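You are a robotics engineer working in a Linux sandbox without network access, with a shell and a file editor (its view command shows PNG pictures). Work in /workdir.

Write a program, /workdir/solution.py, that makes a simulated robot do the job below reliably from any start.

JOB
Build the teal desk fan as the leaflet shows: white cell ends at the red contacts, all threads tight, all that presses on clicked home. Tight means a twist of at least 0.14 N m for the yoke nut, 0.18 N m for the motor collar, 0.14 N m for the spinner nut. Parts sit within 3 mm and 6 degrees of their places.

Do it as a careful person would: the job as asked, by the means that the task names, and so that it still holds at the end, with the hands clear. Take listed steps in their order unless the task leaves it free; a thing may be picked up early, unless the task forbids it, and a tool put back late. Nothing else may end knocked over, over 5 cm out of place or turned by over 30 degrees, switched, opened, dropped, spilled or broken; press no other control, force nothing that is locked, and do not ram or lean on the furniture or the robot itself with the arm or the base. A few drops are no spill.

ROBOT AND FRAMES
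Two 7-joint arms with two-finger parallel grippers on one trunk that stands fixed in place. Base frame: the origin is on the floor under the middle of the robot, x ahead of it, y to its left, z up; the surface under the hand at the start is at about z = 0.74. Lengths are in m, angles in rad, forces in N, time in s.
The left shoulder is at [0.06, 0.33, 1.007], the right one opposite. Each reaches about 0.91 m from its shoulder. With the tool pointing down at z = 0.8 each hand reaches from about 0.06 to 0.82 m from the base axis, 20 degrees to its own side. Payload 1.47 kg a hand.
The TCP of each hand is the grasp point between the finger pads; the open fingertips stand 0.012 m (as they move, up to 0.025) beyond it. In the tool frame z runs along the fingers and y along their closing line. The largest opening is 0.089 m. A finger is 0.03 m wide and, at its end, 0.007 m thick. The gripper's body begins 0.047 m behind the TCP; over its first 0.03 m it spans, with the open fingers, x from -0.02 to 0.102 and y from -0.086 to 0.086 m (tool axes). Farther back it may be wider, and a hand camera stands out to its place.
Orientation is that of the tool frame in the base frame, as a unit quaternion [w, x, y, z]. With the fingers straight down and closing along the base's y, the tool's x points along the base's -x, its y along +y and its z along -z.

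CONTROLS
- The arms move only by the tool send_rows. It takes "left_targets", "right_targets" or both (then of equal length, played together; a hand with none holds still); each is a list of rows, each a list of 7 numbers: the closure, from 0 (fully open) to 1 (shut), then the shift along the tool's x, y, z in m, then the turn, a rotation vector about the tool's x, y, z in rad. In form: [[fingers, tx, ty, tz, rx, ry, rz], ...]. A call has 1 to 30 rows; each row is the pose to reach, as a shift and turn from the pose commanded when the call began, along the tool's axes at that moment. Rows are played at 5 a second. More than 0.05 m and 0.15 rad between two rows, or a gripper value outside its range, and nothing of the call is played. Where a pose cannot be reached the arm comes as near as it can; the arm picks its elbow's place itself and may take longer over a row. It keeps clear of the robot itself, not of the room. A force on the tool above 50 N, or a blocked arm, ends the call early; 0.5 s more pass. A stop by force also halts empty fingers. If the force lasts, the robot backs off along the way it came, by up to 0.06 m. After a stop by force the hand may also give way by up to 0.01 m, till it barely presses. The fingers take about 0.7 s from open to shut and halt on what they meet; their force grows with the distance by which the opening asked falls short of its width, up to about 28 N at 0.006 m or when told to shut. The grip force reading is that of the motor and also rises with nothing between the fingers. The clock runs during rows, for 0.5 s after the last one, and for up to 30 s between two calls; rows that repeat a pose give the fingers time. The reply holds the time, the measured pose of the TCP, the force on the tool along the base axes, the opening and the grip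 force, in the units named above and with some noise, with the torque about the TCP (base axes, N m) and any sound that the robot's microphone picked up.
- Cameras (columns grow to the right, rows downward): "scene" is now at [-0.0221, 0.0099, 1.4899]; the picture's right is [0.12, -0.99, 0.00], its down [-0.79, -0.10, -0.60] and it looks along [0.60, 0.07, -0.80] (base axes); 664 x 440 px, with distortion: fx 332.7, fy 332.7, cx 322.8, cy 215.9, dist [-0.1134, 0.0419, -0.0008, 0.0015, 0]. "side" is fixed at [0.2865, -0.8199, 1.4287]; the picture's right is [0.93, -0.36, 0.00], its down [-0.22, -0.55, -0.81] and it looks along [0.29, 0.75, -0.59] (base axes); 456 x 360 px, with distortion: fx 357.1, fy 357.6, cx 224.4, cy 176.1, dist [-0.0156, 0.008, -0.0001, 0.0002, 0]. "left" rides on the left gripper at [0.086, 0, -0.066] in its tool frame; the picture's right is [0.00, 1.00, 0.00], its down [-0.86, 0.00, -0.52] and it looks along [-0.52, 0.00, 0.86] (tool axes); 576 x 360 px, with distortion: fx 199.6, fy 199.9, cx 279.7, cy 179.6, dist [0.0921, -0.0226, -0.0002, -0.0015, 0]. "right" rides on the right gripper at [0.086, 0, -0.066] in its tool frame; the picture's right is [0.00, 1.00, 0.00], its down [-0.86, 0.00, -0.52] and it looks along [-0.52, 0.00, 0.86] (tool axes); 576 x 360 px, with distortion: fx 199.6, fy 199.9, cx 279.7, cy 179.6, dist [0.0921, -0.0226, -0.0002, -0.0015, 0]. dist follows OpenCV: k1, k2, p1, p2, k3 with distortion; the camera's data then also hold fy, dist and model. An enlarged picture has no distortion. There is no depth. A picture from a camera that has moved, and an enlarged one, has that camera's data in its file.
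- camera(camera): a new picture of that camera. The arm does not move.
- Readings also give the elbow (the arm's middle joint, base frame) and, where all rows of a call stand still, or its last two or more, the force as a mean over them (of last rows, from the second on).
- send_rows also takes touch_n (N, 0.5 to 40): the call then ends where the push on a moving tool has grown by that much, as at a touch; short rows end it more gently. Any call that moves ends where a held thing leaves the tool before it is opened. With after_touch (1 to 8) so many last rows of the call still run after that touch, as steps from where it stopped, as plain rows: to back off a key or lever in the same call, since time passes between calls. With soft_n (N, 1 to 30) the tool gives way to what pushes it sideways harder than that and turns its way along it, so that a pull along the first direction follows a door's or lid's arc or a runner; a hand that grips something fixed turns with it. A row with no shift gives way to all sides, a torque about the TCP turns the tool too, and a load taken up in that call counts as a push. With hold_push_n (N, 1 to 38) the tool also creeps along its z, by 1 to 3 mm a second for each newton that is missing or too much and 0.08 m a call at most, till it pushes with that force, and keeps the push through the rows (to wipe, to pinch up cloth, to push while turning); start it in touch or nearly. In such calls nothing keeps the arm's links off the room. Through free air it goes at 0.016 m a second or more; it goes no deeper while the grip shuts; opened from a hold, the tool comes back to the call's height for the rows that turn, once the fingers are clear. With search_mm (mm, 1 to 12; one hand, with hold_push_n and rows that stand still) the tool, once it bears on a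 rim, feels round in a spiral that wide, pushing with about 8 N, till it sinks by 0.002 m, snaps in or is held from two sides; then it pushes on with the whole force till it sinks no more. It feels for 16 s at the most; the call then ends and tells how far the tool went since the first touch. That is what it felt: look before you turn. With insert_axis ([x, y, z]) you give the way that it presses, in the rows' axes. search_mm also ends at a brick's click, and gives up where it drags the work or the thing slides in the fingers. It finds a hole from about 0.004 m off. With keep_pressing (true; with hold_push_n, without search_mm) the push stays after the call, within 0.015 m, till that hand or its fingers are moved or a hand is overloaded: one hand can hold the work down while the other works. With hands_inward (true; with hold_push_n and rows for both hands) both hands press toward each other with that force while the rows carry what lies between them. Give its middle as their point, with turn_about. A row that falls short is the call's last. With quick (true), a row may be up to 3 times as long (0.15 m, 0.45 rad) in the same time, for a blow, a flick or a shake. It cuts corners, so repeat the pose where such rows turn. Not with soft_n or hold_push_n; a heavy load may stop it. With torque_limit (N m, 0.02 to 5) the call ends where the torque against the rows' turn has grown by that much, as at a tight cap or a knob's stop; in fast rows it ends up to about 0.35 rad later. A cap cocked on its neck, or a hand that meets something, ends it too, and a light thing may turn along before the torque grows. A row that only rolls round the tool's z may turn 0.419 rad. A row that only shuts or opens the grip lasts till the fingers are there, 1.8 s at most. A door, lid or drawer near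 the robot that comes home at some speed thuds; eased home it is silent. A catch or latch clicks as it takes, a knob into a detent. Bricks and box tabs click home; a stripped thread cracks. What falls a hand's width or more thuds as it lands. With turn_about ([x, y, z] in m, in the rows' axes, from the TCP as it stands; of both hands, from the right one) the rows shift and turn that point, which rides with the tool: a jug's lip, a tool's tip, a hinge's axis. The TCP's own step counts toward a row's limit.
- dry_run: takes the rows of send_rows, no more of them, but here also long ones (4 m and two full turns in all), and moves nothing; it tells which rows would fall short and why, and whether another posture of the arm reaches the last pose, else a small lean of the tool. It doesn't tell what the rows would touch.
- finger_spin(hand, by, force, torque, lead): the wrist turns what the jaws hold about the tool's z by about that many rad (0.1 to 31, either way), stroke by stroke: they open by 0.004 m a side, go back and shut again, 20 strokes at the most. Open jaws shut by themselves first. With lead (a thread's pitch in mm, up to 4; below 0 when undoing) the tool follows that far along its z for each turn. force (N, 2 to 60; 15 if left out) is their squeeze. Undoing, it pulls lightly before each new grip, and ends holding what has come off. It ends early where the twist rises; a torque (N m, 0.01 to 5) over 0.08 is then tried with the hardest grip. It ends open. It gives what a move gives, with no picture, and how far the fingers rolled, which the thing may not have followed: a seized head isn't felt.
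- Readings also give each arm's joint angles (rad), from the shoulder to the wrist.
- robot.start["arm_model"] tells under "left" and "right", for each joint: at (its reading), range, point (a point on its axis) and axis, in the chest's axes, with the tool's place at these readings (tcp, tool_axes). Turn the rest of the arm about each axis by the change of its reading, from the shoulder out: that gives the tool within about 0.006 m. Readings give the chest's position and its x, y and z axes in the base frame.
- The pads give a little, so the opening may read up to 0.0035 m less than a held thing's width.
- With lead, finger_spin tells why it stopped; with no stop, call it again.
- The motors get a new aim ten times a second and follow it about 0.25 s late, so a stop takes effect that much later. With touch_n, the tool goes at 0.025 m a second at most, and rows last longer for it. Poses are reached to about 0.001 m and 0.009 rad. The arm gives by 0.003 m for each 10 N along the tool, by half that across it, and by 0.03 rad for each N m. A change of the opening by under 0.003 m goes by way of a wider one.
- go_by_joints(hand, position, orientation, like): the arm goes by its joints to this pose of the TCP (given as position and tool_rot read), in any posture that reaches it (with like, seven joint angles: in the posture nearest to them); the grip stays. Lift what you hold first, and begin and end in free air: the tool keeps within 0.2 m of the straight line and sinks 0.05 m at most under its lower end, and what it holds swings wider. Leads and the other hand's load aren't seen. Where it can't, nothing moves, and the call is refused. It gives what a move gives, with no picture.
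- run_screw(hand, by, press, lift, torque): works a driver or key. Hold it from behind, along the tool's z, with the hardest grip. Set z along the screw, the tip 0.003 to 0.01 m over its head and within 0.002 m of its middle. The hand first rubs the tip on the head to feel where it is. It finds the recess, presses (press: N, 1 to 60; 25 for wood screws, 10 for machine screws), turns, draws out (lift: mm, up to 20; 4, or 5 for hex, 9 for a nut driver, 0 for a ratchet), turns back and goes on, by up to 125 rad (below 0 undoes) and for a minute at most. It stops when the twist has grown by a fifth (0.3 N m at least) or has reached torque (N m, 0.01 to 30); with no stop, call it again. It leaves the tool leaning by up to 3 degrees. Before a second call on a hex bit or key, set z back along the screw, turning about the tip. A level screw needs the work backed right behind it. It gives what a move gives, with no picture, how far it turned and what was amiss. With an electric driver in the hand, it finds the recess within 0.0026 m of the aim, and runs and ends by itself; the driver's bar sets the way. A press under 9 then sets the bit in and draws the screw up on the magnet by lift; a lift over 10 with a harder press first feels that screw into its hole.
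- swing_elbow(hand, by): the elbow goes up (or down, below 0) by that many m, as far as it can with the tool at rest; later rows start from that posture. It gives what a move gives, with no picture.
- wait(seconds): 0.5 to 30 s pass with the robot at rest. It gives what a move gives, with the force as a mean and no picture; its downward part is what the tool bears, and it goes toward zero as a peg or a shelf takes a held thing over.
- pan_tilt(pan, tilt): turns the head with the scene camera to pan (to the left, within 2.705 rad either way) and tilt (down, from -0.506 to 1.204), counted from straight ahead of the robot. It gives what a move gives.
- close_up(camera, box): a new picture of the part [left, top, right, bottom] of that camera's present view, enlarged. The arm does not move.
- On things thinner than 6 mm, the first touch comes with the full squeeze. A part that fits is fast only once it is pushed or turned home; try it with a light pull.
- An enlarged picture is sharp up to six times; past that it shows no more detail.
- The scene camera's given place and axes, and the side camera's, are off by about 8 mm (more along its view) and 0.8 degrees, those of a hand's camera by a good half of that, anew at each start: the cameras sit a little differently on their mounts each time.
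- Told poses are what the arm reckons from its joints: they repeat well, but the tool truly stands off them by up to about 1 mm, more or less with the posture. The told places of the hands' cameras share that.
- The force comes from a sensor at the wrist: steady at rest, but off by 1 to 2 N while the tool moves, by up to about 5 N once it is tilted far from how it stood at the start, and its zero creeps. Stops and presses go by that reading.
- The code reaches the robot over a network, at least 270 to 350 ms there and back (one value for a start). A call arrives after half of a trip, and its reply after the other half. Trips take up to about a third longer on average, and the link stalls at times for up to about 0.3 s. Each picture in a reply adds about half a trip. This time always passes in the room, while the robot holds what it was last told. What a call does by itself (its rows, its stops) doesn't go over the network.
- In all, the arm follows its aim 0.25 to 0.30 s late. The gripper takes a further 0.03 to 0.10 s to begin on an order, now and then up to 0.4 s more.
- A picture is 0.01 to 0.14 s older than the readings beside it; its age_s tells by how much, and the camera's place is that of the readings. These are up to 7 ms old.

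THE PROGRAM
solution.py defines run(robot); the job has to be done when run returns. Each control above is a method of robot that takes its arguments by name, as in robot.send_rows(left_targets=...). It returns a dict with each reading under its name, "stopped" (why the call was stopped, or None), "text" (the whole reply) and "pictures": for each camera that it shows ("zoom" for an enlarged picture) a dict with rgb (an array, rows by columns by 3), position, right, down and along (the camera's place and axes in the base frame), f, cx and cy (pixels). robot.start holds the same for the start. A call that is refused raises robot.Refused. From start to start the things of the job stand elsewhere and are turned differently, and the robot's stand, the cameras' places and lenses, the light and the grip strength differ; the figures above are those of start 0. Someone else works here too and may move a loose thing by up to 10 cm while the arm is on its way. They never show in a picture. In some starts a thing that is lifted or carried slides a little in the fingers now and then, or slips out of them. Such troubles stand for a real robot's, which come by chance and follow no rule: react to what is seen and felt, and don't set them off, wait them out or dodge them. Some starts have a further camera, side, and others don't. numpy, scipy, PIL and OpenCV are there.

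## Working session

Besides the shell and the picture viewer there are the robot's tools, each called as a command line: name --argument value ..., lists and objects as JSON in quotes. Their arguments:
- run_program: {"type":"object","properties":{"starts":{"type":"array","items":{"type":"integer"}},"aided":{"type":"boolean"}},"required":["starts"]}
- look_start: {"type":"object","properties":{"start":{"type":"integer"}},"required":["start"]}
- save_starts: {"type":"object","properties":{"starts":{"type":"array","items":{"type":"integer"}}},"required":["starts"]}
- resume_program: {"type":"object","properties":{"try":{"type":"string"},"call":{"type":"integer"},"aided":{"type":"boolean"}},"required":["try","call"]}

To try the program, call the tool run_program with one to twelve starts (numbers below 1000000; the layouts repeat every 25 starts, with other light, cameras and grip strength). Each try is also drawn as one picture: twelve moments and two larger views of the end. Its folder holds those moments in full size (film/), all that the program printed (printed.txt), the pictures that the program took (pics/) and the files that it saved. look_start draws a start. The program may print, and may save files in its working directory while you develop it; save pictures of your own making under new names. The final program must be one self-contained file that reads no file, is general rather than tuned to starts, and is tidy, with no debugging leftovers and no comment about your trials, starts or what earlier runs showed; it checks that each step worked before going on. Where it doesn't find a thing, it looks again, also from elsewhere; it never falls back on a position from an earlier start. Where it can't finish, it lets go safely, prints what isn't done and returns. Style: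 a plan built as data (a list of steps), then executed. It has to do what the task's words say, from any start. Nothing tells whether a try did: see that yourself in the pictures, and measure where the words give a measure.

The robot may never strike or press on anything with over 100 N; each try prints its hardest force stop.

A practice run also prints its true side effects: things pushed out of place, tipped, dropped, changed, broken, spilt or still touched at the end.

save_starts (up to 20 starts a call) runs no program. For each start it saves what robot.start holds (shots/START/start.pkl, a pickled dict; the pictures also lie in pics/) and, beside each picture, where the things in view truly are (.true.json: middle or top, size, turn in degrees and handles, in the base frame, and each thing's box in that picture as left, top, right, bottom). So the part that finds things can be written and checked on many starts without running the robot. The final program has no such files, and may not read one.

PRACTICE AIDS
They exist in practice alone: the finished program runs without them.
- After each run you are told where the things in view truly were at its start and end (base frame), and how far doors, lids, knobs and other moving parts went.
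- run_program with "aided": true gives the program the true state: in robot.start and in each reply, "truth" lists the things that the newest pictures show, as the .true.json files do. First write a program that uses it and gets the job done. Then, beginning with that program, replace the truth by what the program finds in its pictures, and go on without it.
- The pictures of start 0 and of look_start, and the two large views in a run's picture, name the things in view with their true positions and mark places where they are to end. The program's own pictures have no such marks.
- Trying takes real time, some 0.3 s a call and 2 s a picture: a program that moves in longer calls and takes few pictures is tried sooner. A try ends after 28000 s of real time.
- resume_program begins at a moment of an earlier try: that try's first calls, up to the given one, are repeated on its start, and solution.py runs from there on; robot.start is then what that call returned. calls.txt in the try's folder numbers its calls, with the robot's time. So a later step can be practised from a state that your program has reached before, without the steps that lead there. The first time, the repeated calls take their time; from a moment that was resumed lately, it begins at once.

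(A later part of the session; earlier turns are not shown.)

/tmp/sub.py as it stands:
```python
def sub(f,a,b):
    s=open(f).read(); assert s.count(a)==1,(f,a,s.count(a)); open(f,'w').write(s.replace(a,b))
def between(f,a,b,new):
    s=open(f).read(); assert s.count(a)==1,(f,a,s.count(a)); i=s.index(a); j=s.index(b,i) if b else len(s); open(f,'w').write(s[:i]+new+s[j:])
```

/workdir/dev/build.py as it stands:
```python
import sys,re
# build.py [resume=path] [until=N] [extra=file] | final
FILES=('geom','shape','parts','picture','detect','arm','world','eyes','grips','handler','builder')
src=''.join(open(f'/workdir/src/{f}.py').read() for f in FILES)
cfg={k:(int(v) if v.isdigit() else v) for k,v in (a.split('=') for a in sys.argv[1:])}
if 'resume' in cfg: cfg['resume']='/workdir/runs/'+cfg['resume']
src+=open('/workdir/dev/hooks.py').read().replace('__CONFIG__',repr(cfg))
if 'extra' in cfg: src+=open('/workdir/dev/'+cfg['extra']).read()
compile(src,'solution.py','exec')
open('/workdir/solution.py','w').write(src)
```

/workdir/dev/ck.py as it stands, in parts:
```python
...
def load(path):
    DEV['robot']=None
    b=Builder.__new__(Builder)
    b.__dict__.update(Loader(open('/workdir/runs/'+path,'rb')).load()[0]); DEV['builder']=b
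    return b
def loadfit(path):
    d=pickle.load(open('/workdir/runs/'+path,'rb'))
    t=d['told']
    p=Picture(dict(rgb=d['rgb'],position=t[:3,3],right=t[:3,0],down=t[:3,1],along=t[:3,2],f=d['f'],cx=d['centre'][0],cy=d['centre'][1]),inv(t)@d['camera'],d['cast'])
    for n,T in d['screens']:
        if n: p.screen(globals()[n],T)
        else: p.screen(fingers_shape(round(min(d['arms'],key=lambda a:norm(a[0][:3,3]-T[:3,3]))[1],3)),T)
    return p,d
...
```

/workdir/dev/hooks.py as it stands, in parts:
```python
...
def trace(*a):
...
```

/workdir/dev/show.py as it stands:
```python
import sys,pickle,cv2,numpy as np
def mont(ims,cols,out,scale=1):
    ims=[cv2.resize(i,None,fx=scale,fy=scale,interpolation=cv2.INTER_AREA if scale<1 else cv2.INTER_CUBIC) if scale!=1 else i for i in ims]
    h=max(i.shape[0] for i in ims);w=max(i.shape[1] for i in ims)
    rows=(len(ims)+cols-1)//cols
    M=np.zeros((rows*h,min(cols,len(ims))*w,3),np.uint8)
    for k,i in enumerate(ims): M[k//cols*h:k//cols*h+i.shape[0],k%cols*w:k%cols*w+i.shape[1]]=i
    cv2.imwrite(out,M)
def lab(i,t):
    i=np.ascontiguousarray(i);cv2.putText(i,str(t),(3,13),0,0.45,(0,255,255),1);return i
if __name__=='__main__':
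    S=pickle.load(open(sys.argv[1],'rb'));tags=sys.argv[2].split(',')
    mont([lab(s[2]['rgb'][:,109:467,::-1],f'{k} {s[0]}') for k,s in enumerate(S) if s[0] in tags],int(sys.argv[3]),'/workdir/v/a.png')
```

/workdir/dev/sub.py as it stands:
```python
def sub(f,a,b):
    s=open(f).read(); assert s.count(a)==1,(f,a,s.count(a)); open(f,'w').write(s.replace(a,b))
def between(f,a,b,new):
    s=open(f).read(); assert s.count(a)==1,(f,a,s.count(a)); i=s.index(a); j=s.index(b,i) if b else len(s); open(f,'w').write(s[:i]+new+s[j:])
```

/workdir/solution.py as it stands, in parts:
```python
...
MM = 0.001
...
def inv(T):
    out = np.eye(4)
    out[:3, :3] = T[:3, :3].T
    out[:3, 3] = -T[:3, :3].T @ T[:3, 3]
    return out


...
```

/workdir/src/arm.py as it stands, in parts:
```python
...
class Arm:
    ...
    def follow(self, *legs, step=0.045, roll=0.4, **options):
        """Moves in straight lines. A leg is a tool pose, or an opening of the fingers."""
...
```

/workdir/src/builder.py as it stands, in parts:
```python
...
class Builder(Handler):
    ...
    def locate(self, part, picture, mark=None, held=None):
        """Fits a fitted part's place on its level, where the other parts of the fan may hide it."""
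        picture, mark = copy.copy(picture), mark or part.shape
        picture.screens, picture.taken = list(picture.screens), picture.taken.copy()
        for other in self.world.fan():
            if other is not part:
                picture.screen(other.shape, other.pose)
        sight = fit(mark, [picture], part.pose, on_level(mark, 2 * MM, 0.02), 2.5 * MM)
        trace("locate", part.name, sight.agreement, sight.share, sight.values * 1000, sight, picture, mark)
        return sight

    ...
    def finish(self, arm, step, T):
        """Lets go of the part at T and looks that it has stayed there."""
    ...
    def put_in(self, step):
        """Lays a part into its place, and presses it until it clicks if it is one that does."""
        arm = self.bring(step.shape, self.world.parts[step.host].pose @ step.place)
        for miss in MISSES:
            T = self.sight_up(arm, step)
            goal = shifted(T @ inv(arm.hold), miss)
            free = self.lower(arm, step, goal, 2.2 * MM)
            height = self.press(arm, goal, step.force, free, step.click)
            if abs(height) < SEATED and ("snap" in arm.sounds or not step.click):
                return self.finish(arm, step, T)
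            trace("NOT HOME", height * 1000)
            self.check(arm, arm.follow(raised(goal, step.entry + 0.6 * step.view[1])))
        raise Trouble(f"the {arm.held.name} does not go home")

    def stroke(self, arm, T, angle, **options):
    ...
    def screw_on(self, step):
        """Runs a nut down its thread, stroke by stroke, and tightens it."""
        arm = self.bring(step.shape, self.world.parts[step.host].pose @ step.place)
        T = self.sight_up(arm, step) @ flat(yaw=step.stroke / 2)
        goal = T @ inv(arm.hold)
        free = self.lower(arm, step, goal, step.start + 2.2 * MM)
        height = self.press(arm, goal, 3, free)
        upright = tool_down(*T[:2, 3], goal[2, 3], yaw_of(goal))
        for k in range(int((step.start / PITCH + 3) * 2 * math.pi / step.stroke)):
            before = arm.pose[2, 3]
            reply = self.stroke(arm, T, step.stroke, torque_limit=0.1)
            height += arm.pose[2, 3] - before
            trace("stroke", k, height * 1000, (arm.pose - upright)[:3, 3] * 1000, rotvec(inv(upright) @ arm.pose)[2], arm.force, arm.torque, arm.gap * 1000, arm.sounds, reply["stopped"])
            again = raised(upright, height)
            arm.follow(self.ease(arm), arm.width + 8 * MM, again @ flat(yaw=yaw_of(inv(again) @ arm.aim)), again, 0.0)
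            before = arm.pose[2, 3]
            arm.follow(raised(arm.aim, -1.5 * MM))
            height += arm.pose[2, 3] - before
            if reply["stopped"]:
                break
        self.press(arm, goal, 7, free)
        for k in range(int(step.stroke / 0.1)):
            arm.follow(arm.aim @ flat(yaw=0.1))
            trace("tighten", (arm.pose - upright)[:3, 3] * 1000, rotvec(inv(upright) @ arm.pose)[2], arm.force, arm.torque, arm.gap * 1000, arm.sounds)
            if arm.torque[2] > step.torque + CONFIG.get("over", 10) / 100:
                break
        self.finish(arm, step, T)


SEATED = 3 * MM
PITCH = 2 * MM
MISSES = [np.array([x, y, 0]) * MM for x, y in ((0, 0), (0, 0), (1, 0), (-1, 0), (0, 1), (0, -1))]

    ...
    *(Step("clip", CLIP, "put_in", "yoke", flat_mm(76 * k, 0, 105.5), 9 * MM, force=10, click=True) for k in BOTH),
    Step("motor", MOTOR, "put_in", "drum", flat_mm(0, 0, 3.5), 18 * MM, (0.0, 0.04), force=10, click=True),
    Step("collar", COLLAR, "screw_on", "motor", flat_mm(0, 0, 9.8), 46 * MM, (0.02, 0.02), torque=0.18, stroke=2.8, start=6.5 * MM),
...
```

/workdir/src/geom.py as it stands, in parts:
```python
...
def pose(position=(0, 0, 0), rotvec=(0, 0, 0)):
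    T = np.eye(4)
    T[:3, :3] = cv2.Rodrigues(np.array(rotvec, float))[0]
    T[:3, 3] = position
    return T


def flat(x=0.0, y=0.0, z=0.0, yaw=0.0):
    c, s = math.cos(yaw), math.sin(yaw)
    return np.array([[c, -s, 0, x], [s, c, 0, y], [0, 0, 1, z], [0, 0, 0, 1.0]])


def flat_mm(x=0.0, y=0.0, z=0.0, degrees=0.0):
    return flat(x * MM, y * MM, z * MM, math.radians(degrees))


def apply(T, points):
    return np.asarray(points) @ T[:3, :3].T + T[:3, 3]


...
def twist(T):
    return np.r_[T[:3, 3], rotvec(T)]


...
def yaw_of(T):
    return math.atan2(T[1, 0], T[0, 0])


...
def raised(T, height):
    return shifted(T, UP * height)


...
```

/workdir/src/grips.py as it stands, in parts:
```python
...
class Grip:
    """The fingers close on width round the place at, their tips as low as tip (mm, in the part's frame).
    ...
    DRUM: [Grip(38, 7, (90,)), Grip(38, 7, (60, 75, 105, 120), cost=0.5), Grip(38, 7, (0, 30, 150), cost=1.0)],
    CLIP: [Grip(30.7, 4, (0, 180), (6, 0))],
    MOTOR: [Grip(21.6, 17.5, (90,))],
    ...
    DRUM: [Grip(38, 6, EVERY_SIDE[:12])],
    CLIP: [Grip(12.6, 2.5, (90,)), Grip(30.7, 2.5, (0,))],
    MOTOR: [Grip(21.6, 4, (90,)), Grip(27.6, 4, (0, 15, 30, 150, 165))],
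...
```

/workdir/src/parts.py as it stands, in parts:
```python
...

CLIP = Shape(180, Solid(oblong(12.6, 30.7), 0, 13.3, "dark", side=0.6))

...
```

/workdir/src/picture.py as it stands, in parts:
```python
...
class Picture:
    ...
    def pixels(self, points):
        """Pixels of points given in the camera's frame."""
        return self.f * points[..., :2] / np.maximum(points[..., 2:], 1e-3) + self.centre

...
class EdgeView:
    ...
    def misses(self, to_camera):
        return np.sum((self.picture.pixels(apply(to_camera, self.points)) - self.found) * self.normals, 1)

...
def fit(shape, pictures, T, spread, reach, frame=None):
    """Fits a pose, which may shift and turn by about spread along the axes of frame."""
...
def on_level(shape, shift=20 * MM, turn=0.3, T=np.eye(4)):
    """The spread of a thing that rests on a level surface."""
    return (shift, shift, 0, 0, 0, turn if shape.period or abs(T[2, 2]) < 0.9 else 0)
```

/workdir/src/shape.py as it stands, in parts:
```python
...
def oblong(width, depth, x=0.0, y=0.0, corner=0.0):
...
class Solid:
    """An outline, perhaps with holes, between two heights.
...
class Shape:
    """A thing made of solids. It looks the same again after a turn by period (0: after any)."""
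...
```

View /workdir/v/a.png

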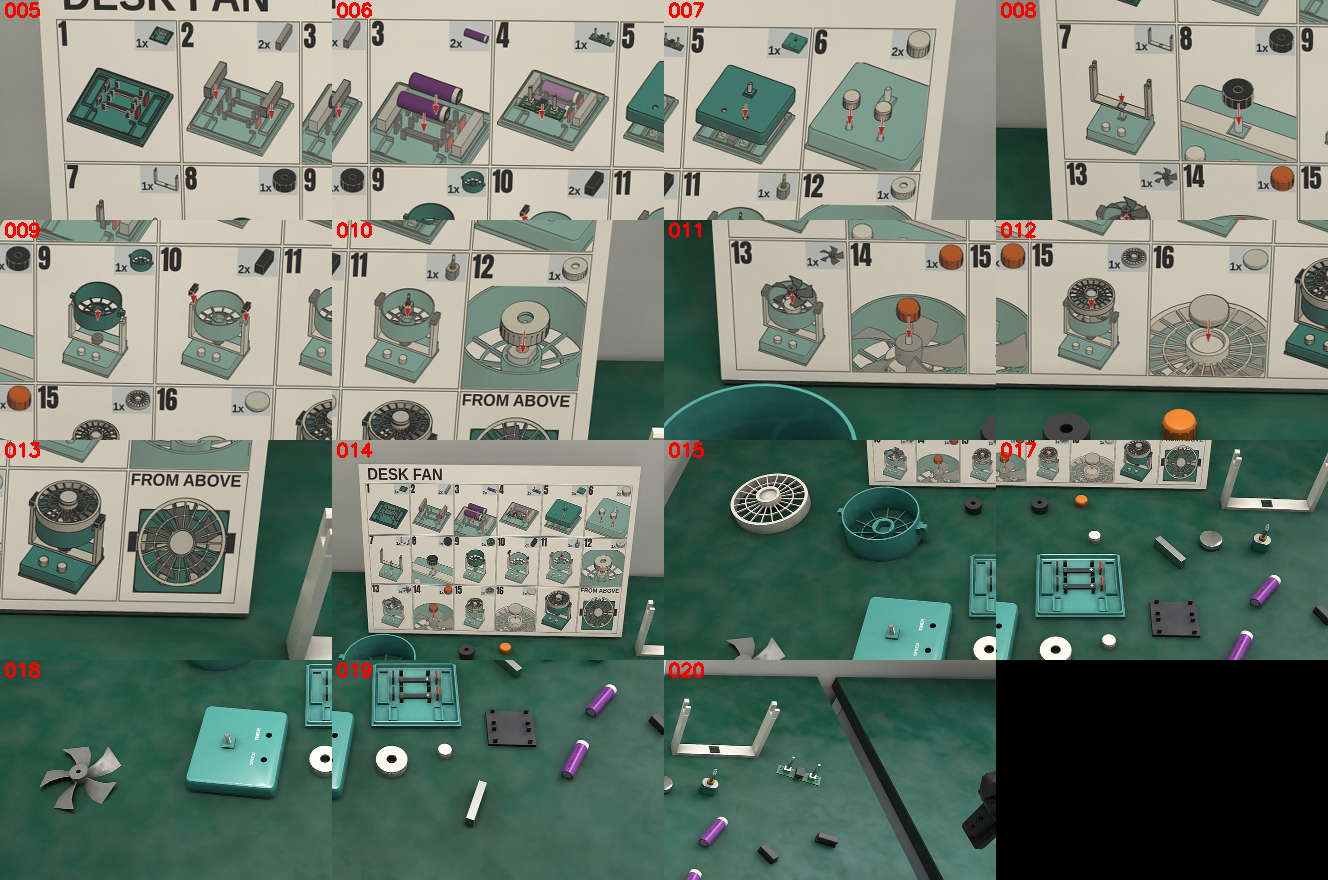

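```bash
cd /workdir/dev; cat mont.py; ls ../runs/013_start0/fits/*clip*; python - <<'EOF'
import pickle,cv2,numpy as np
ims=[]
for n in (50,51,52,54,56,57):
    d=pickle.load(open(f'/workdir/runs/013_start0/fits/{n:03d}.pkl','rb'))
    im=d['rgb'][...,::-1].astype(float)
    im=(255*(im/255)**0.55).astype(np.uint8)
    ims.append(im)
cv2.imwrite('/workdir/v/a.png',np.vstack([np.hstack(ims[i:i+3]) for i in (0,3)]))
EOF
```

```text
import sys,cv2,numpy as np
# usage: mont.py out cols scale files...
out,cols,scale=sys.argv[1],int(sys.argv[2]),float(sys.argv[3])
ims=[cv2.imread(f) for f in sys.argv[4:]]
names=[f.split('/')[-1][:-4] for f in sys.argv[4:]]
ims=[cv2.resize(i,None,fx=scale,fy=scale,interpolation=cv2.INTER_AREA if scale<1 else cv2.INTER_CUBIC) for i in ims]
h=max(i.shape[0] for i in ims);w=max(i.shape[1] for i in ims)
rows=(len(ims)+cols-1)//cols
M=np.zeros((rows*h,cols*w,3),np.uint8)
for k,i in enumerate(ims):
    i=i.copy();cv2.putText(i,names[k],(3,12),0,0.4,(0,255,255),1)
    M[k//cols*h:k//cols*h+i.shape[0],k%cols*w:k%cols*w+i.shape[1]]=i
cv2.imwrite(out,M)
../runs/013_start0/fits/025_spot_clip1.jpg
../runs/013_start0/fits/034_spot_clip1.jpg
../runs/013_start0/fits/050_spot_clip2.jpg
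../runs/013_start0/fits/051_last look_clip2.jpg
../runs/013_start0/fits/052_held_clip2.jpg
../runs/013_start0/fits/054_locate_clip2.jpg
../runs/013_start0/fits/055_spot_clip1.jpg
../runs/013_start0/fits/056_last look_clip1.jpg
../runs/013_start0/fits/057_held_clip1.jpg
../runs/013_start0/fits/059_locate_clip1.jpg
```

View /workdir/v/a.png

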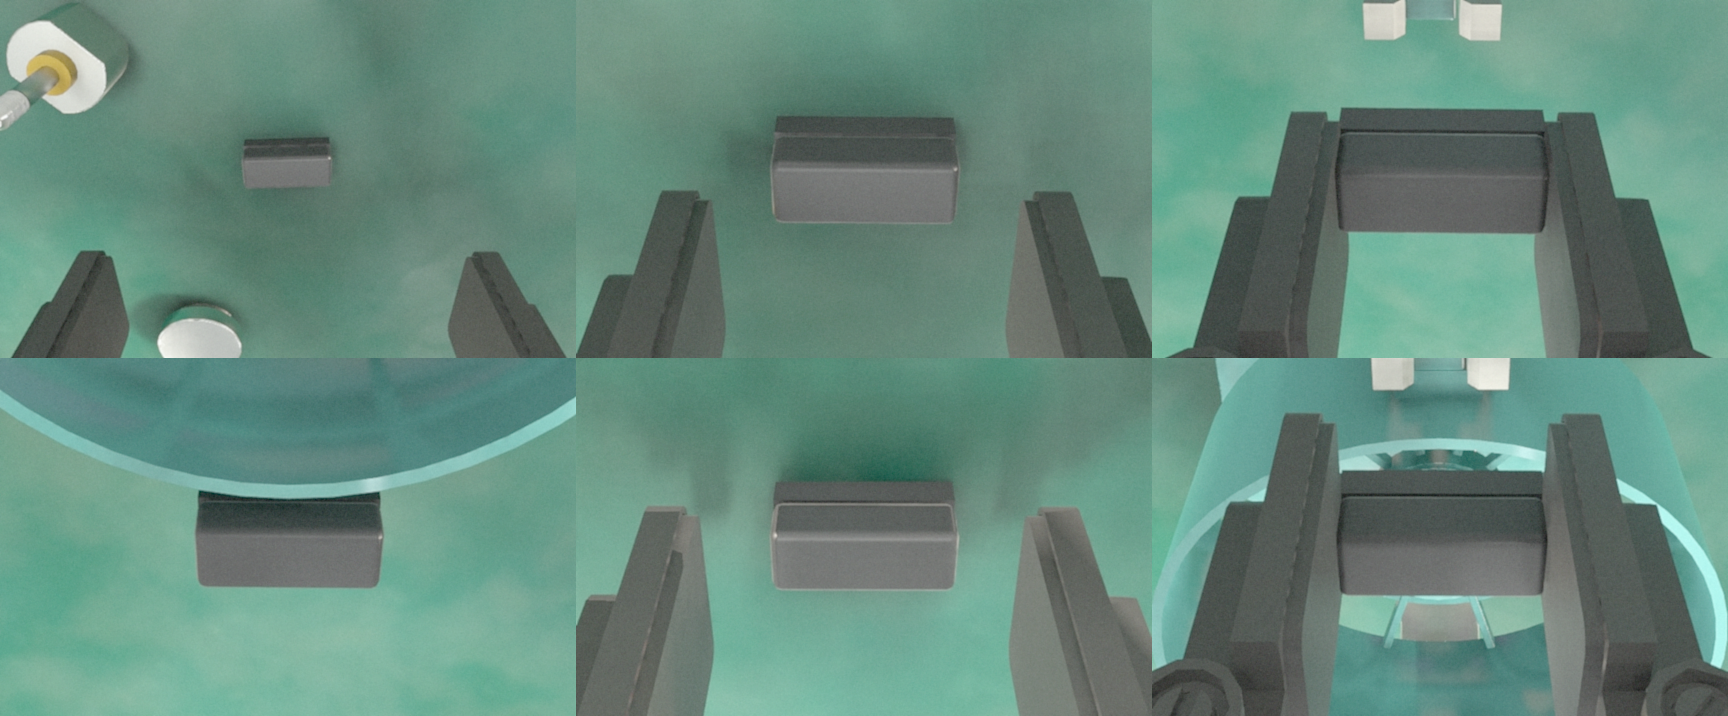

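```bash
cd /workdir/dev; cat > tune.py <<'EOF'
from ck import *
import glob
def gather(pattern, runs, limit=12, minscore=None):
    out=[]
    for r in runs:
        for f in sorted(glob.glob(f'/workdir/runs/{r}/fits/*{pattern}*.jpg')):
            kind=f.split('/')[-1].split('_')[1]
            out.append((kind, f'{r}/fits/{f.split("/")[-1][:3]}.pkl'))
    rng=np.random.default_rng(0)
    if len(out)>limit: out=[out[i] for i in sorted(rng.permutation(len(out))[:limit])]
    return [(k,f)+loadfit(f) for k,f in out]
def evaluate(shape, items, keep=False):
    res=[]
    for it in items:
        kind,f,p,d=it
        T=d['pose']
        if kind=='held':
            T=flat(*T[:3,3],yaw_of(T)); spread=(2*MM,2*MM,0.6*MM,0.004,0.004,0.02*bool(shape.period))
        else: spread=on_level(shape,2*MM,0.02)
        r=fit(shape,[p],T,spread,1.5*MM); res.append(r)
        if keep and kind!='held': d['pose']=r.pose
    return res
def tune(make, params, items, steps=(0.6,0.3,0.15), free=None):
    params=dict(params)
    val=lambda q:np.mean([r.agreement for r in evaluate(make(**q),items)])
    best=val(params); print('start',round(best,3))
    for s in steps:
        for k in free or params:
            for sign in (1,-1):
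                moved=False
                for _ in range(5):
                    q=dict(params); q[k]=round(q[k]+sign*s,2); v=val(q)
                    if v>best+0.001: best,params,moved=v,q,True
                    else: break
                if moved: break
        print(s,round(best,3),params,flush=True)
    print([(it[0][:4],round(r.agreement,2)) for it,r in zip(items,evaluate(make(**params),items))])
    return params
def overlay(shape, items, out='/workdir/v/a.png', cols=3, k=1, gamma=0.7):
    ims=[]
    for it,r in zip(items,evaluate(shape,items)):
        p=it[2]; im=(255*(p.rgb[...,::-1]/255)**gamma).astype(np.uint8)
        im=cv2.resize(im,None,fx=k,fy=k,interpolation=cv2.INTER_CUBIC)
        v=r.views[0]; tc=inv(p.camera)@r.pose
        if len(v.points):
            good=(np.abs(v.misses(tc))<1.5*max(1,0.25*MM/v.grain))&(v.weight>0)
            for q,ok in zip(p.pixels(apply(tc,v.points)),good):
                q=((q+0.5)*k-0.5)*16; cv2.circle(im,(int(q[0]),int(q[1])),9,(0,255,255) if ok else (255,0,255),-1,cv2.LINE_AA,4)
        cv2.putText(im,f'{it[0]} {it[1][:10]} {it[1][-7:-4]} {r.agreement:.2f}',(4,16),0,0.5,(0,0,255),1); ims.append(cv2.resize(im,(int(576*k),int(360*k))))
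    while len(ims)%cols: ims.append(ims[0]*0)
    cv2.imwrite(out,np.vstack([np.hstack(ims[i:i+cols]) for i in range(0,len(ims),cols)]))
EOF
cat > t.py <<'EOF'
from tune import *
items=gather('last look_clip',['010_start0','010_start3','013_start0'],6)+gather('held_clip',['010_start0','010_start3','013_start0'],6)
def make(w,l,h,W,L,H): return Shape(180, Solid(oblong(w,l),0,h,"dark",top=0.6,side=0.6,foot=1.0), Solid(oblong(W,L),h,H,"dark",side=0.6,foot=0))
tune(make,dict(w=12.6,l=30.7,h=6,W=12.0,L=30.3,H=13.3),items)
EOF
time python t.py
```

```text
start 0.737
0.6 0.845 {'w': 13.8, 'l': 30.7, 'h': 6, 'W': 11.4, 'L': 30.3, 'H': 13.3}
0.3 0.848 {'w': 13.8, 'l': 31.0, 'h': 6, 'W': 11.4, 'L': 30.3, 'H': 13.3}
0.15 0.854 {'w': 13.95, 'l': 31.0, 'h': 6, 'W': 11.25, 'L': 30.3, 'H': 13.3}
[('last', 0.87), ('last', 0.85), ('last', 0.75), ('last', 0.81), ('last', 0.85), ('last', 0.86), ('held', 0.83), ('held', 0.79), ('held', 0.95), ('held', 0.91), ('held', 0.93), ('held', 0.85)]
real	0m5.739s
user	0m5.782s
sys	0m0.092s
```

```bash
cd /workdir/src; PYTHONPATH=../dev python - <<'EOF'
from sub import *
sub('parts.py','CLIP = Shape(180, Solid(oblong(12.6, 30.7), 0, 13.3, "dark", side=0.6))','''CLIP = Shape(180, Solid(oblong(14, 31), 0, 6, "dark", top=0.6, side=0.6, foot=1.0),
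             Solid(oblong(11.3, 30.3), 6, 13.3, "dark", side=0.6, foot=0))''')
sub('grips.py','CLIP: [Grip(30.7, 4,','CLIP: [Grip(31, 4,')
sub('grips.py','CLIP: [Grip(12.6, 2.5, (90,)), Grip(30.7, 2.5, (0,))]','CLIP: [Grip(14, 2.5, (90,)), Grip(31, 2.5, (0,))]')
sub('builder.py','''        sight = fit(mark, [picture], part.pose, on_level(mark, 2 * MM, 0.02), 2.5 * MM)
''','''        sight = None
        for x, y, turn in [(0, 0, 0)] + [(0, 0, 1.7 * k) for k in (-1, 1, -2, 2) if mark.period] + RING:
            other = fit(mark, [picture], part.pose @ flat_mm(x, y, 0, turn), on_level(mark, 2 * MM, 0.02), 2.5 * MM)
            if sight is None or other.agreement > sight.agreement + 0.02:
                sight = other
        sight.values = twist(inv(part.pose) @ sight.pose)
''')
sub('builder.py','PITCH = 2 * MM\n','PITCH = 1.5 * MM\nRING = [(3.5 * math.cos(k * math.pi / 3), 3.5 * math.sin(k * math.pi / 3), 0) for k in range(6)]\n')
sub('builder.py','(0.0, 0.04), force=10, click=True)','(0.0, 0.04))')
sub('builder.py','''again, 0.0)
            before = arm.pose[2, 3]
            arm.follow(raised(arm.aim, -1.5 * MM))
            height += arm.pose[2, 3] - before
''','''again, 0.0, raised(again, -1.2 * MM))
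''')
sub('builder.py','for miss in MISSES:','for miss in MISSES[:2]:')
sub('builder.py','''            trace("NOT HOME", height * 1000)
''','''            trace("NOT HOME", height * 1000)
            if height < SEATED:
                return self.finish(arm, step, T)
''')
EOF
cd ../dev; python build.py
```

```text
(no output)
```

run_program --starts '[2,5,6,7]' --aided true

```text
start 2: the program ran to its end; ended at 390 s after 260 calls; force stops 0; side effects: df weight is still touched; picture: runs/014_start2/film.png
truly, at the start (base frame, m): desk fan base middle [0.476, 0.121, 0.75], turned 177.0 degrees; steel weight middle [0.904, -0.269, 0.75], turned -32.0 degrees; steel weight middle [0.815, -0.231, 0.75], turned 1.0 degrees; fan yoke middle [0.776, -0.274, 0.795], turned -90.0 degrees; fan drum middle [0.748, 0.27, 0.766], turned -89.0 degrees; fan motor middle [0.62, -0.197, 0.767], turned -104.0 degrees; desk fan impeller middle [0.506, 0.322, 0.749], turned 32.0 degrees; fan cell middle [0.601, -0.126, 0.749], turned -89.0 degrees; fan cell middle [0.518, -0.086, 0.755], turned -92.0 degrees; dial board middle [0.391, -0.004, 0.758], turned 13.0 degrees; base shell middle [0.712, 0.046, 0.765], turned -107.0 degrees; control knob middle [0.42, -0.074, 0.747], turned 136.0 degrees; control knob middle [0.547, -0.178, 0.747], turned -168.0 degrees; yoke nut middle [0.593, 0.057, 0.748], turned -106.0 degrees; pivot clip middle [0.516, 0.021, 0.747], turned 62.0 degrees; pivot clip middle [0.492, -0.313, 0.747], turned 8.0 degrees
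truly, at the end (base frame, m): desk fan base middle [0.409, 0.029, 0.75], turned -90.0 degrees; steel weight middle [0.904, -0.269, 0.75], turned -32.0 degrees; steel weight middle [0.424, 0.082, 0.782], turned 90.0 degrees; fan yoke middle [0.647, -0.402, 0.795], turned -97.0 degrees; fan drum middle [0.748, 0.27, 0.766], turned -89.0 degrees; fan motor middle [0.62, -0.197, 0.767], turned -104.0 degrees; desk fan impeller middle [0.506, 0.322, 0.749], turned 32.0 degrees; fan cell middle [0.601, -0.126, 0.749], turned -89.0 degrees; fan cell middle [0.518, -0.086, 0.755], turned -92.0 degrees; dial board middle [0.53, 0.495, 0.758], turned 109.0 degrees; base shell middle [0.712, 0.046, 0.765], turned -107.0 degrees; control knob middle [0.42, -0.074, 0.747], turned 136.0 degrees; control knob middle [0.547, -0.178, 0.747], turned -168.0 degrees; yoke nut middle [0.593, 0.057, 0.748], turned -106.0 degrees; pivot clip middle [0.516, 0.021, 0.747], turned 62.0 degrees; pivot clip middle [0.492, -0.313, 0.747], turned 8.0 degrees
base: the board is not where it was seen
weight: the weight2 does not go home
weight: the weight2 does not go home
weight: the weight2 does not go home
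weight: the weight2 does not go home
weight: the weight2 does not go home
calls 260 real 460 cpu 52

start 5: the program ran to its end; ended at 806 s after 503 calls; force stops 0; side effects: none; picture: runs/014_start5/film.png
truly, at the start (base frame, m): desk fan base middle [0.618, -0.059, 0.75], turned -2.0 degrees; steel weight middle [0.619, -0.203, 0.75], turned 90.0 degrees; steel weight middle [0.575, -0.291, 0.75], turned 102.0 degrees; fan yoke middle [0.739, -0.403, 0.795], turned -76.0 degrees; fan drum middle [0.676, 0.119, 0.766], turned 93.0 degrees; fan motor middle [0.628, -0.336, 0.767], turned 58.0 degrees; desk fan impeller middle [0.585, 0.342, 0.749], turned -28.0 degrees; fan cell middle [0.541, -0.201, 0.755], turned -95.0 degrees; fan cell middle [0.379, -0.205, 0.749], turned 56.0 degrees; dial board middle [0.405, -0.335, 0.758], turned 46.0 degrees; base shell middle [0.466, 0.058, 0.765], turned 90.0 degrees; control knob middle [0.782, -0.144, 0.747], turned -5.0 degrees; control knob middle [0.435, -0.161, 0.747], turned 45.0 degrees; yoke nut middle [0.393, -0.437, 0.748], turned -154.0 degrees; pivot clip middle [0.905, -0.342, 0.747], turned -54.0 degrees; pivot clip middle [0.468, -0.048, 0.747], turned -68.0 degrees
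truly, at the end (base frame, m): desk fan base middle [0.379, 0.046, 0.75], turned -92.0 degrees; steel weight middle [0.394, 0.096, 0.754], turned 88.0 degrees; steel weight middle [0.392, -0.005, 0.754], turned -92.0 degrees; fan yoke middle [0.393, 0.045, 0.829], turned -92.0 degrees; fan drum middle [0.393, 0.045, 0.866], turned 88.0 degrees; fan motor middle [0.628, -0.336, 0.767], turned 58.0 degrees; desk fan impeller middle [0.585, 0.342, 0.749], turned -28.0 degrees; fan cell middle [0.409, 0.045, 0.757], turned -91.0 degrees; fan cell middle [0.375, 0.046, 0.757], turned -92.0 degrees; dial board middle [0.336, 0.047, 0.768], turned 88.0 degrees; base shell middle [0.379, 0.046, 0.772], turned -92.0 degrees; control knob middle [0.339, 0.025, 0.783], turned 70.0 degrees; control knob middle [0.34, 0.069, 0.783], turned 17.0 degrees; yoke nut middle [0.393, 0.046, 0.788], turned -91.0 degrees; pivot clip middle [0.905, -0.342, 0.747], turned -54.0 degrees; pivot clip middle [0.391, -0.03, 0.887], turned -92.0 degrees
weight: the weight2 does not go home
shell: the shell does not go home
clip: the clip2 cannot be reached
clip: the clip2 cannot be reached
clip: the clip2 cannot be reached
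clip: the clip2 cannot be reached
clip: the clip2 cannot be reached
calls 503 real 1049 cpu 63

start 6: the program ran to its end; ended at 1205 s after 700 calls; force stops 0; side effects: none; picture: runs/014_start6/film.png
truly, at the start (base frame, m): desk fan base middle [0.594, 0.073, 0.75], turned -160.0 degrees; steel weight middle [0.732, -0.099, 0.75], turned -4.0 degrees; steel weight middle [0.626, -0.213, 0.75], turned 60.0 degrees; fan yoke middle [0.709, -0.305, 0.795], turned -90.0 degrees; fan drum middle [0.725, 0.289, 0.766], turned -75.0 degrees; fan motor middle [0.552, -0.074, 0.767], turned -158.0 degrees; desk fan impeller middle [0.491, 0.41, 0.749], turned 107.0 degrees; fan cell middle [0.654, -0.147, 0.749], turned 6.0 degrees; fan cell middle [0.422, -0.007, 0.755], turned -70.0 degrees; dial board middle [0.514, -0.351, 0.758], turned -41.0 degrees; base shell middle [0.518, 0.255, 0.765], turned 4.0 degrees; control knob middle [0.467, -0.232, 0.747], turned 98.0 degrees; control knob middle [0.408, 0.127, 0.747], turned -102.0 degrees; yoke nut middle [0.633, -0.071, 0.748], turned 151.0 degrees; pivot clip middle [0.545, -0.265, 0.747], turned -144.0 degrees; pivot clip middle [0.408, -0.298, 0.747], turned 98.0 degrees
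truly, at the end (base frame, m): desk fan base middle [0.305, 0.004, 0.75], turned -94.0 degrees; steel weight middle [0.323, 0.054, 0.754], turned -94.0 degrees; steel weight middle [0.315, -0.048, 0.754], turned 86.0 degrees; fan yoke middle [0.319, 0.003, 0.829], turned -97.0 degrees; fan drum middle [0.319, 0.004, 0.866], turned -97.0 degrees; fan motor middle [0.32, 0.004, 0.871], turned 83.0 degrees; desk fan impeller middle [0.32, 0.004, 0.88], turned 92.0 degrees; fan cell middle [0.301, 0.005, 0.757], turned -94.0 degrees; fan cell middle [0.335, 0.002, 0.758], turned -94.0 degrees; dial board middle [0.263, 0.007, 0.766], turned -94.0 degrees; base shell middle [0.305, 0.004, 0.772], turned -94.0 degrees; control knob middle [0.262, -0.015, 0.782], turned 79.0 degrees; control knob middle [0.265, 0.029, 0.782], turned -76.0 degrees; yoke nut middle [0.319, 0.003, 0.788], turned 165.0 degrees; pivot clip middle [0.329, 0.079, 0.887], turned -97.0 degrees; pivot clip middle [0.31, -0.072, 0.887], turned -97.0 degrees
weight: the weight1 does not go home
weight: the weight1 has slipped out of the fingers
weight: the weight1 has slipped out of the fingers
calls 700 real 1503 cpu 80

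start 7: the program ran to its end; ended at 1009 s after 591 calls; force stops 0; side effects: none; picture: runs/014_start7/film.png
truly, at the start (base frame, m): desk fan base middle [0.6, -0.01, 0.75], turned -90.0 degrees; steel weight middle [0.404, 0.012, 0.75], turned 79.0 degrees; steel weight middle [0.836, -0.326, 0.75], turned -132.0 degrees; fan yoke middle [0.759, -0.341, 0.795], turned -93.0 degrees; fan drum middle [0.748, 0.143, 0.766], turned -89.0 degrees; fan motor middle [0.511, -0.289, 0.767], turned -60.0 degrees; desk fan impeller middle [0.401, 0.33, 0.749], turned -22.0 degrees; fan cell middle [0.616, -0.126, 0.749], turned -141.0 degrees; fan cell middle [0.623, -0.283, 0.749], turned -87.0 degrees; dial board middle [0.481, -0.065, 0.758], turned -89.0 degrees; base shell middle [0.6, 0.171, 0.765], turned 88.0 degrees; control knob middle [0.707, -0.067, 0.747], turned 46.0 degrees; control knob middle [0.453, 0.131, 0.747], turned 13.0 degrees; yoke nut middle [0.4, -0.347, 0.748], turned 115.0 degrees; pivot clip middle [0.763, -0.069, 0.747], turned -69.0 degrees; pivot clip middle [0.613, -0.208, 0.747], turned -10.0 degrees
truly, at the end (base frame, m): desk fan base middle [0.383, 0.0, 0.75], turned -98.0 degrees; steel weight middle [0.404, 0.049, 0.754], turned 82.0 degrees; steel weight middle [0.39, -0.052, 0.754], turned -98.0 degrees; fan yoke middle [0.396, -0.002, 0.829], turned -101.0 degrees; fan drum middle [0.396, -0.002, 0.866], turned -101.0 degrees; fan motor middle [0.397, -0.002, 0.871], turned -101.0 degrees; desk fan impeller middle [0.396, -0.003, 0.88], turned -52.0 degrees; fan cell middle [0.379, 0.001, 0.758], turned -98.0 degrees; fan cell middle [0.412, -0.004, 0.758], turned -98.0 degrees; dial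 board middle [0.341, 0.006, 0.766], turned -98.0 degrees; base shell middle [0.383, 0.0, 0.772], turned -98.0 degrees; control knob middle [0.338, -0.016, 0.782], turned 24.0 degrees; control knob middle [0.344, 0.027, 0.782], turned 51.0 degrees; yoke nut middle [0.396, -0.002, 0.788], turned 156.0 degrees; pivot clip middle [0.41, 0.073, 0.887], turned -101.0 degrees; pivot clip middle [0.383, -0.077, 0.887], turned 79.0 degrees
weight: the weight1 does not go home
spinner nut: the spinner cannot be reached
spinner nut: the spinner cannot be reached
spinner nut: the spinner cannot be reached
spinner nut: the spinner cannot be reached
spinner nut: the spinner cannot be reached
calls 591 real 1182 cpu 77
```

```bash
cd /workdir/runs; for r in 2 7; do echo == $r; awk '/STEP 1 /,/STEP 2 /' 014_start$r/log.txt | grep -vE "spot" | cut -c1-150 | head -24; done
```

```text
== 2
[74 134s] === STEP 1 weight 
[78 146s] last look yoke 0.89 0.85 0.98 [-0.02 -0.13  0.    0.    0.    0.21] #27
[80 152s] shut yoke 8.10 8.00 [ 1.  -1.   0.6] None 
[84 157s] held yoke 0.89 [ 0.23  0.37 -0.46  1.17 -4.43 -6.94] free 0.89 [ 0.43  0.38 -0.6   1.12 -5.35 -7.71] #28
[86 161s] set down [-0.07 -0.98  0.63] [ 0.7 -0.5  0.8] 
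[92 168s] last look weight2 0.95 0.88 1.00 [ 0.12 -0.38  0.    0.    0.   -1.31] #30
[94 172s] shut weight2 64.00 64.00 [ 0.4 -0.7  0.7] None 
[99 181s] held weight2 0.89 [-0.71  0.07  0.2   0.07 -0.38 -2.03] free 0.95 [ -1.78   0.17   1.02  -0.09 -15.32  -2.51] #31
[101 184s] set down [-0.45  0.06 -0.48] [ 0.7 -0.7  0.7] 
[107 191s] last look weight2 0.96 0.82 1.00 [ 0.08 -0.47  0.    0.    0.   -0.95] #33
[109 194s] shut weight2 64.00 64.00 [0.1 0.  0.3] None 
[114 200s] held weight2 0.76 [-1.34  0.51  0.83 -0.06  4.25 -0.85] SLID 0.95 [-3.22 -0.16  2.74  0.2  16.29 -2.08] #34
[115 200s] locate base 0.70 0.67 [0.51 0.36 0.   0.   0.   0.61] #35
[117 205s] lower [-0.26 -0.12  3.52] [0.1 0.1 0.1] [] stopped in row 7 (right hand): the force on the tool changed by as much as was asked; the comman
[118 206s] press 2.77 [-0.26 -0.12  3.52] [0.3 0.1 0. ] [] 
[119 207s] press 2.02 [-0.26 -0.12  3.42] [-0.2 -0.4  2.6] [] 
[119 207s] NOT HOME 3.42 
[122 210s] held weight2 0.94 [-0.05 -0.05 -0.    0.05  0.25 -0.22] free 0.95 [-0.07 -0.05  0.02  0.16  0.44 -0.15] #36
[123 210s] locate base 0.68 0.66 [-0.01 -0.05  0.    0.    0.   -0.09] #37
[125 215s] lower [ 0.34 -0.08  3.52] [0.2 0.1 0.1] [] stopped in row 7 (right hand): the force on the tool changed by as much as was asked; the comman
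[126 216s] press 2.74 [ 0.24 -0.18  3.52] [0.1 0.3 0.3] [] 
[127 217s] press 1.93 [ 0.34 -0.08  3.42] [-0.2 -0.5  2.7] [] 
[127 217s] NOT HOME 3.42 
[128 218s] TROUBLE the weight2 does not go home 
== 7
[59 129s] === STEP 1 weight 
[63 135s] last look weight1 0.99 0.88 1.00 [-0.48  0.    0.    0.    0.    0.33] #23
[65 139s] shut weight1 64.00 64.00 [0.  0.1 0.3] None 
[69 144s] held weight1 0.88 [-0.7   0.04  0.04 -0.02 -2.5  -0.02] free 0.97 [ -2.31   0.07   1.38  -0.07 -22.8   -0.49] #24
[70 144s] locate base 0.80 0.83 [1.23 1.42 0.   0.   0.   4.06] #25
[72 149s] lower [ 0.27 -0.01  4.86] [-0.7  0.1 -0.8] [] stopped in row 6 (left hand): the force on the tool changed by as much as was asked; the comma
[73 150s] press 4.14 [ 0.47 -0.11  4.86] [-0.7  0.5 -0.1] [] 
[74 151s] press 3.34 [ 0.17 -0.31  4.56] [-1.   0.5  1.6] [] 
[74 151s] NOT HOME 4.56 
[77 154s] held weight1 0.89 [-0.19 -0.09  0.16  0.04 -2.65 -0.28] free 0.97 [ -1.54   0.     1.3    0.06 -19.32  -0.02] #26
[78 154s] locate base 0.80 0.83 [ 0.01  0.34  0.    0.    0.   -1.04] #27
[80 159s] lower [ 0.26 -0.13  4.8 ] [-0.5 -0.3 -0.6] [] stopped in row 7 (left hand): the force on the tool changed by as much as was asked; the comma
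[81 160s] press 4.07 [ 0.36 -0.13  4.8 ] [-0.6  0.2 -0.7] [] 
[82 161s] press 3.34 [ 0.26 -0.23  4.6 ] [-1.4  0.4  1.6] [] 
[82 161s] NOT HOME 4.60 
[83 162s] TROUBLE the weight1 does not go home 
[86 166s] held weight1 0.92 [-0.38 -0.13  0.29 -0.01 -2.91  0.6 ] free 0.96 [ -1.47   0.17   1.21  -0.09 -17.46   0.7 ] #28
[88 170s] set down [ 0.43  0.43 -0.39] [ 0.4  0.3 -0.2] 
[94 178s] last look weight1 0.97 0.85 1.00 [ 0.15  0.24  0.    0.    0.   -3.47] #30
[96 182s] shut weight1 64.00 64.00 [0.1 0.1 0.4] None 
[100 186s] held weight1 0.91 [-1.04 -0.15  0.19 -0.13 -3.28  2.19] free 0.97 [ -2.32   0.06   1.28   0.11 -19.94   2.41] #31
[101 186s] locate base 0.81 0.83 [-0.18 -0.07  0.    0.    0.   -1.08] #32
[103 192s] lower [-0.11  0.23  2.8 ] [ 0.3  0.3 -1.2] [] None 
[104 193s] press 1.48 [-0.11  0.23  1.9 ] [ 0.   0.3 -1.3] [] 
```

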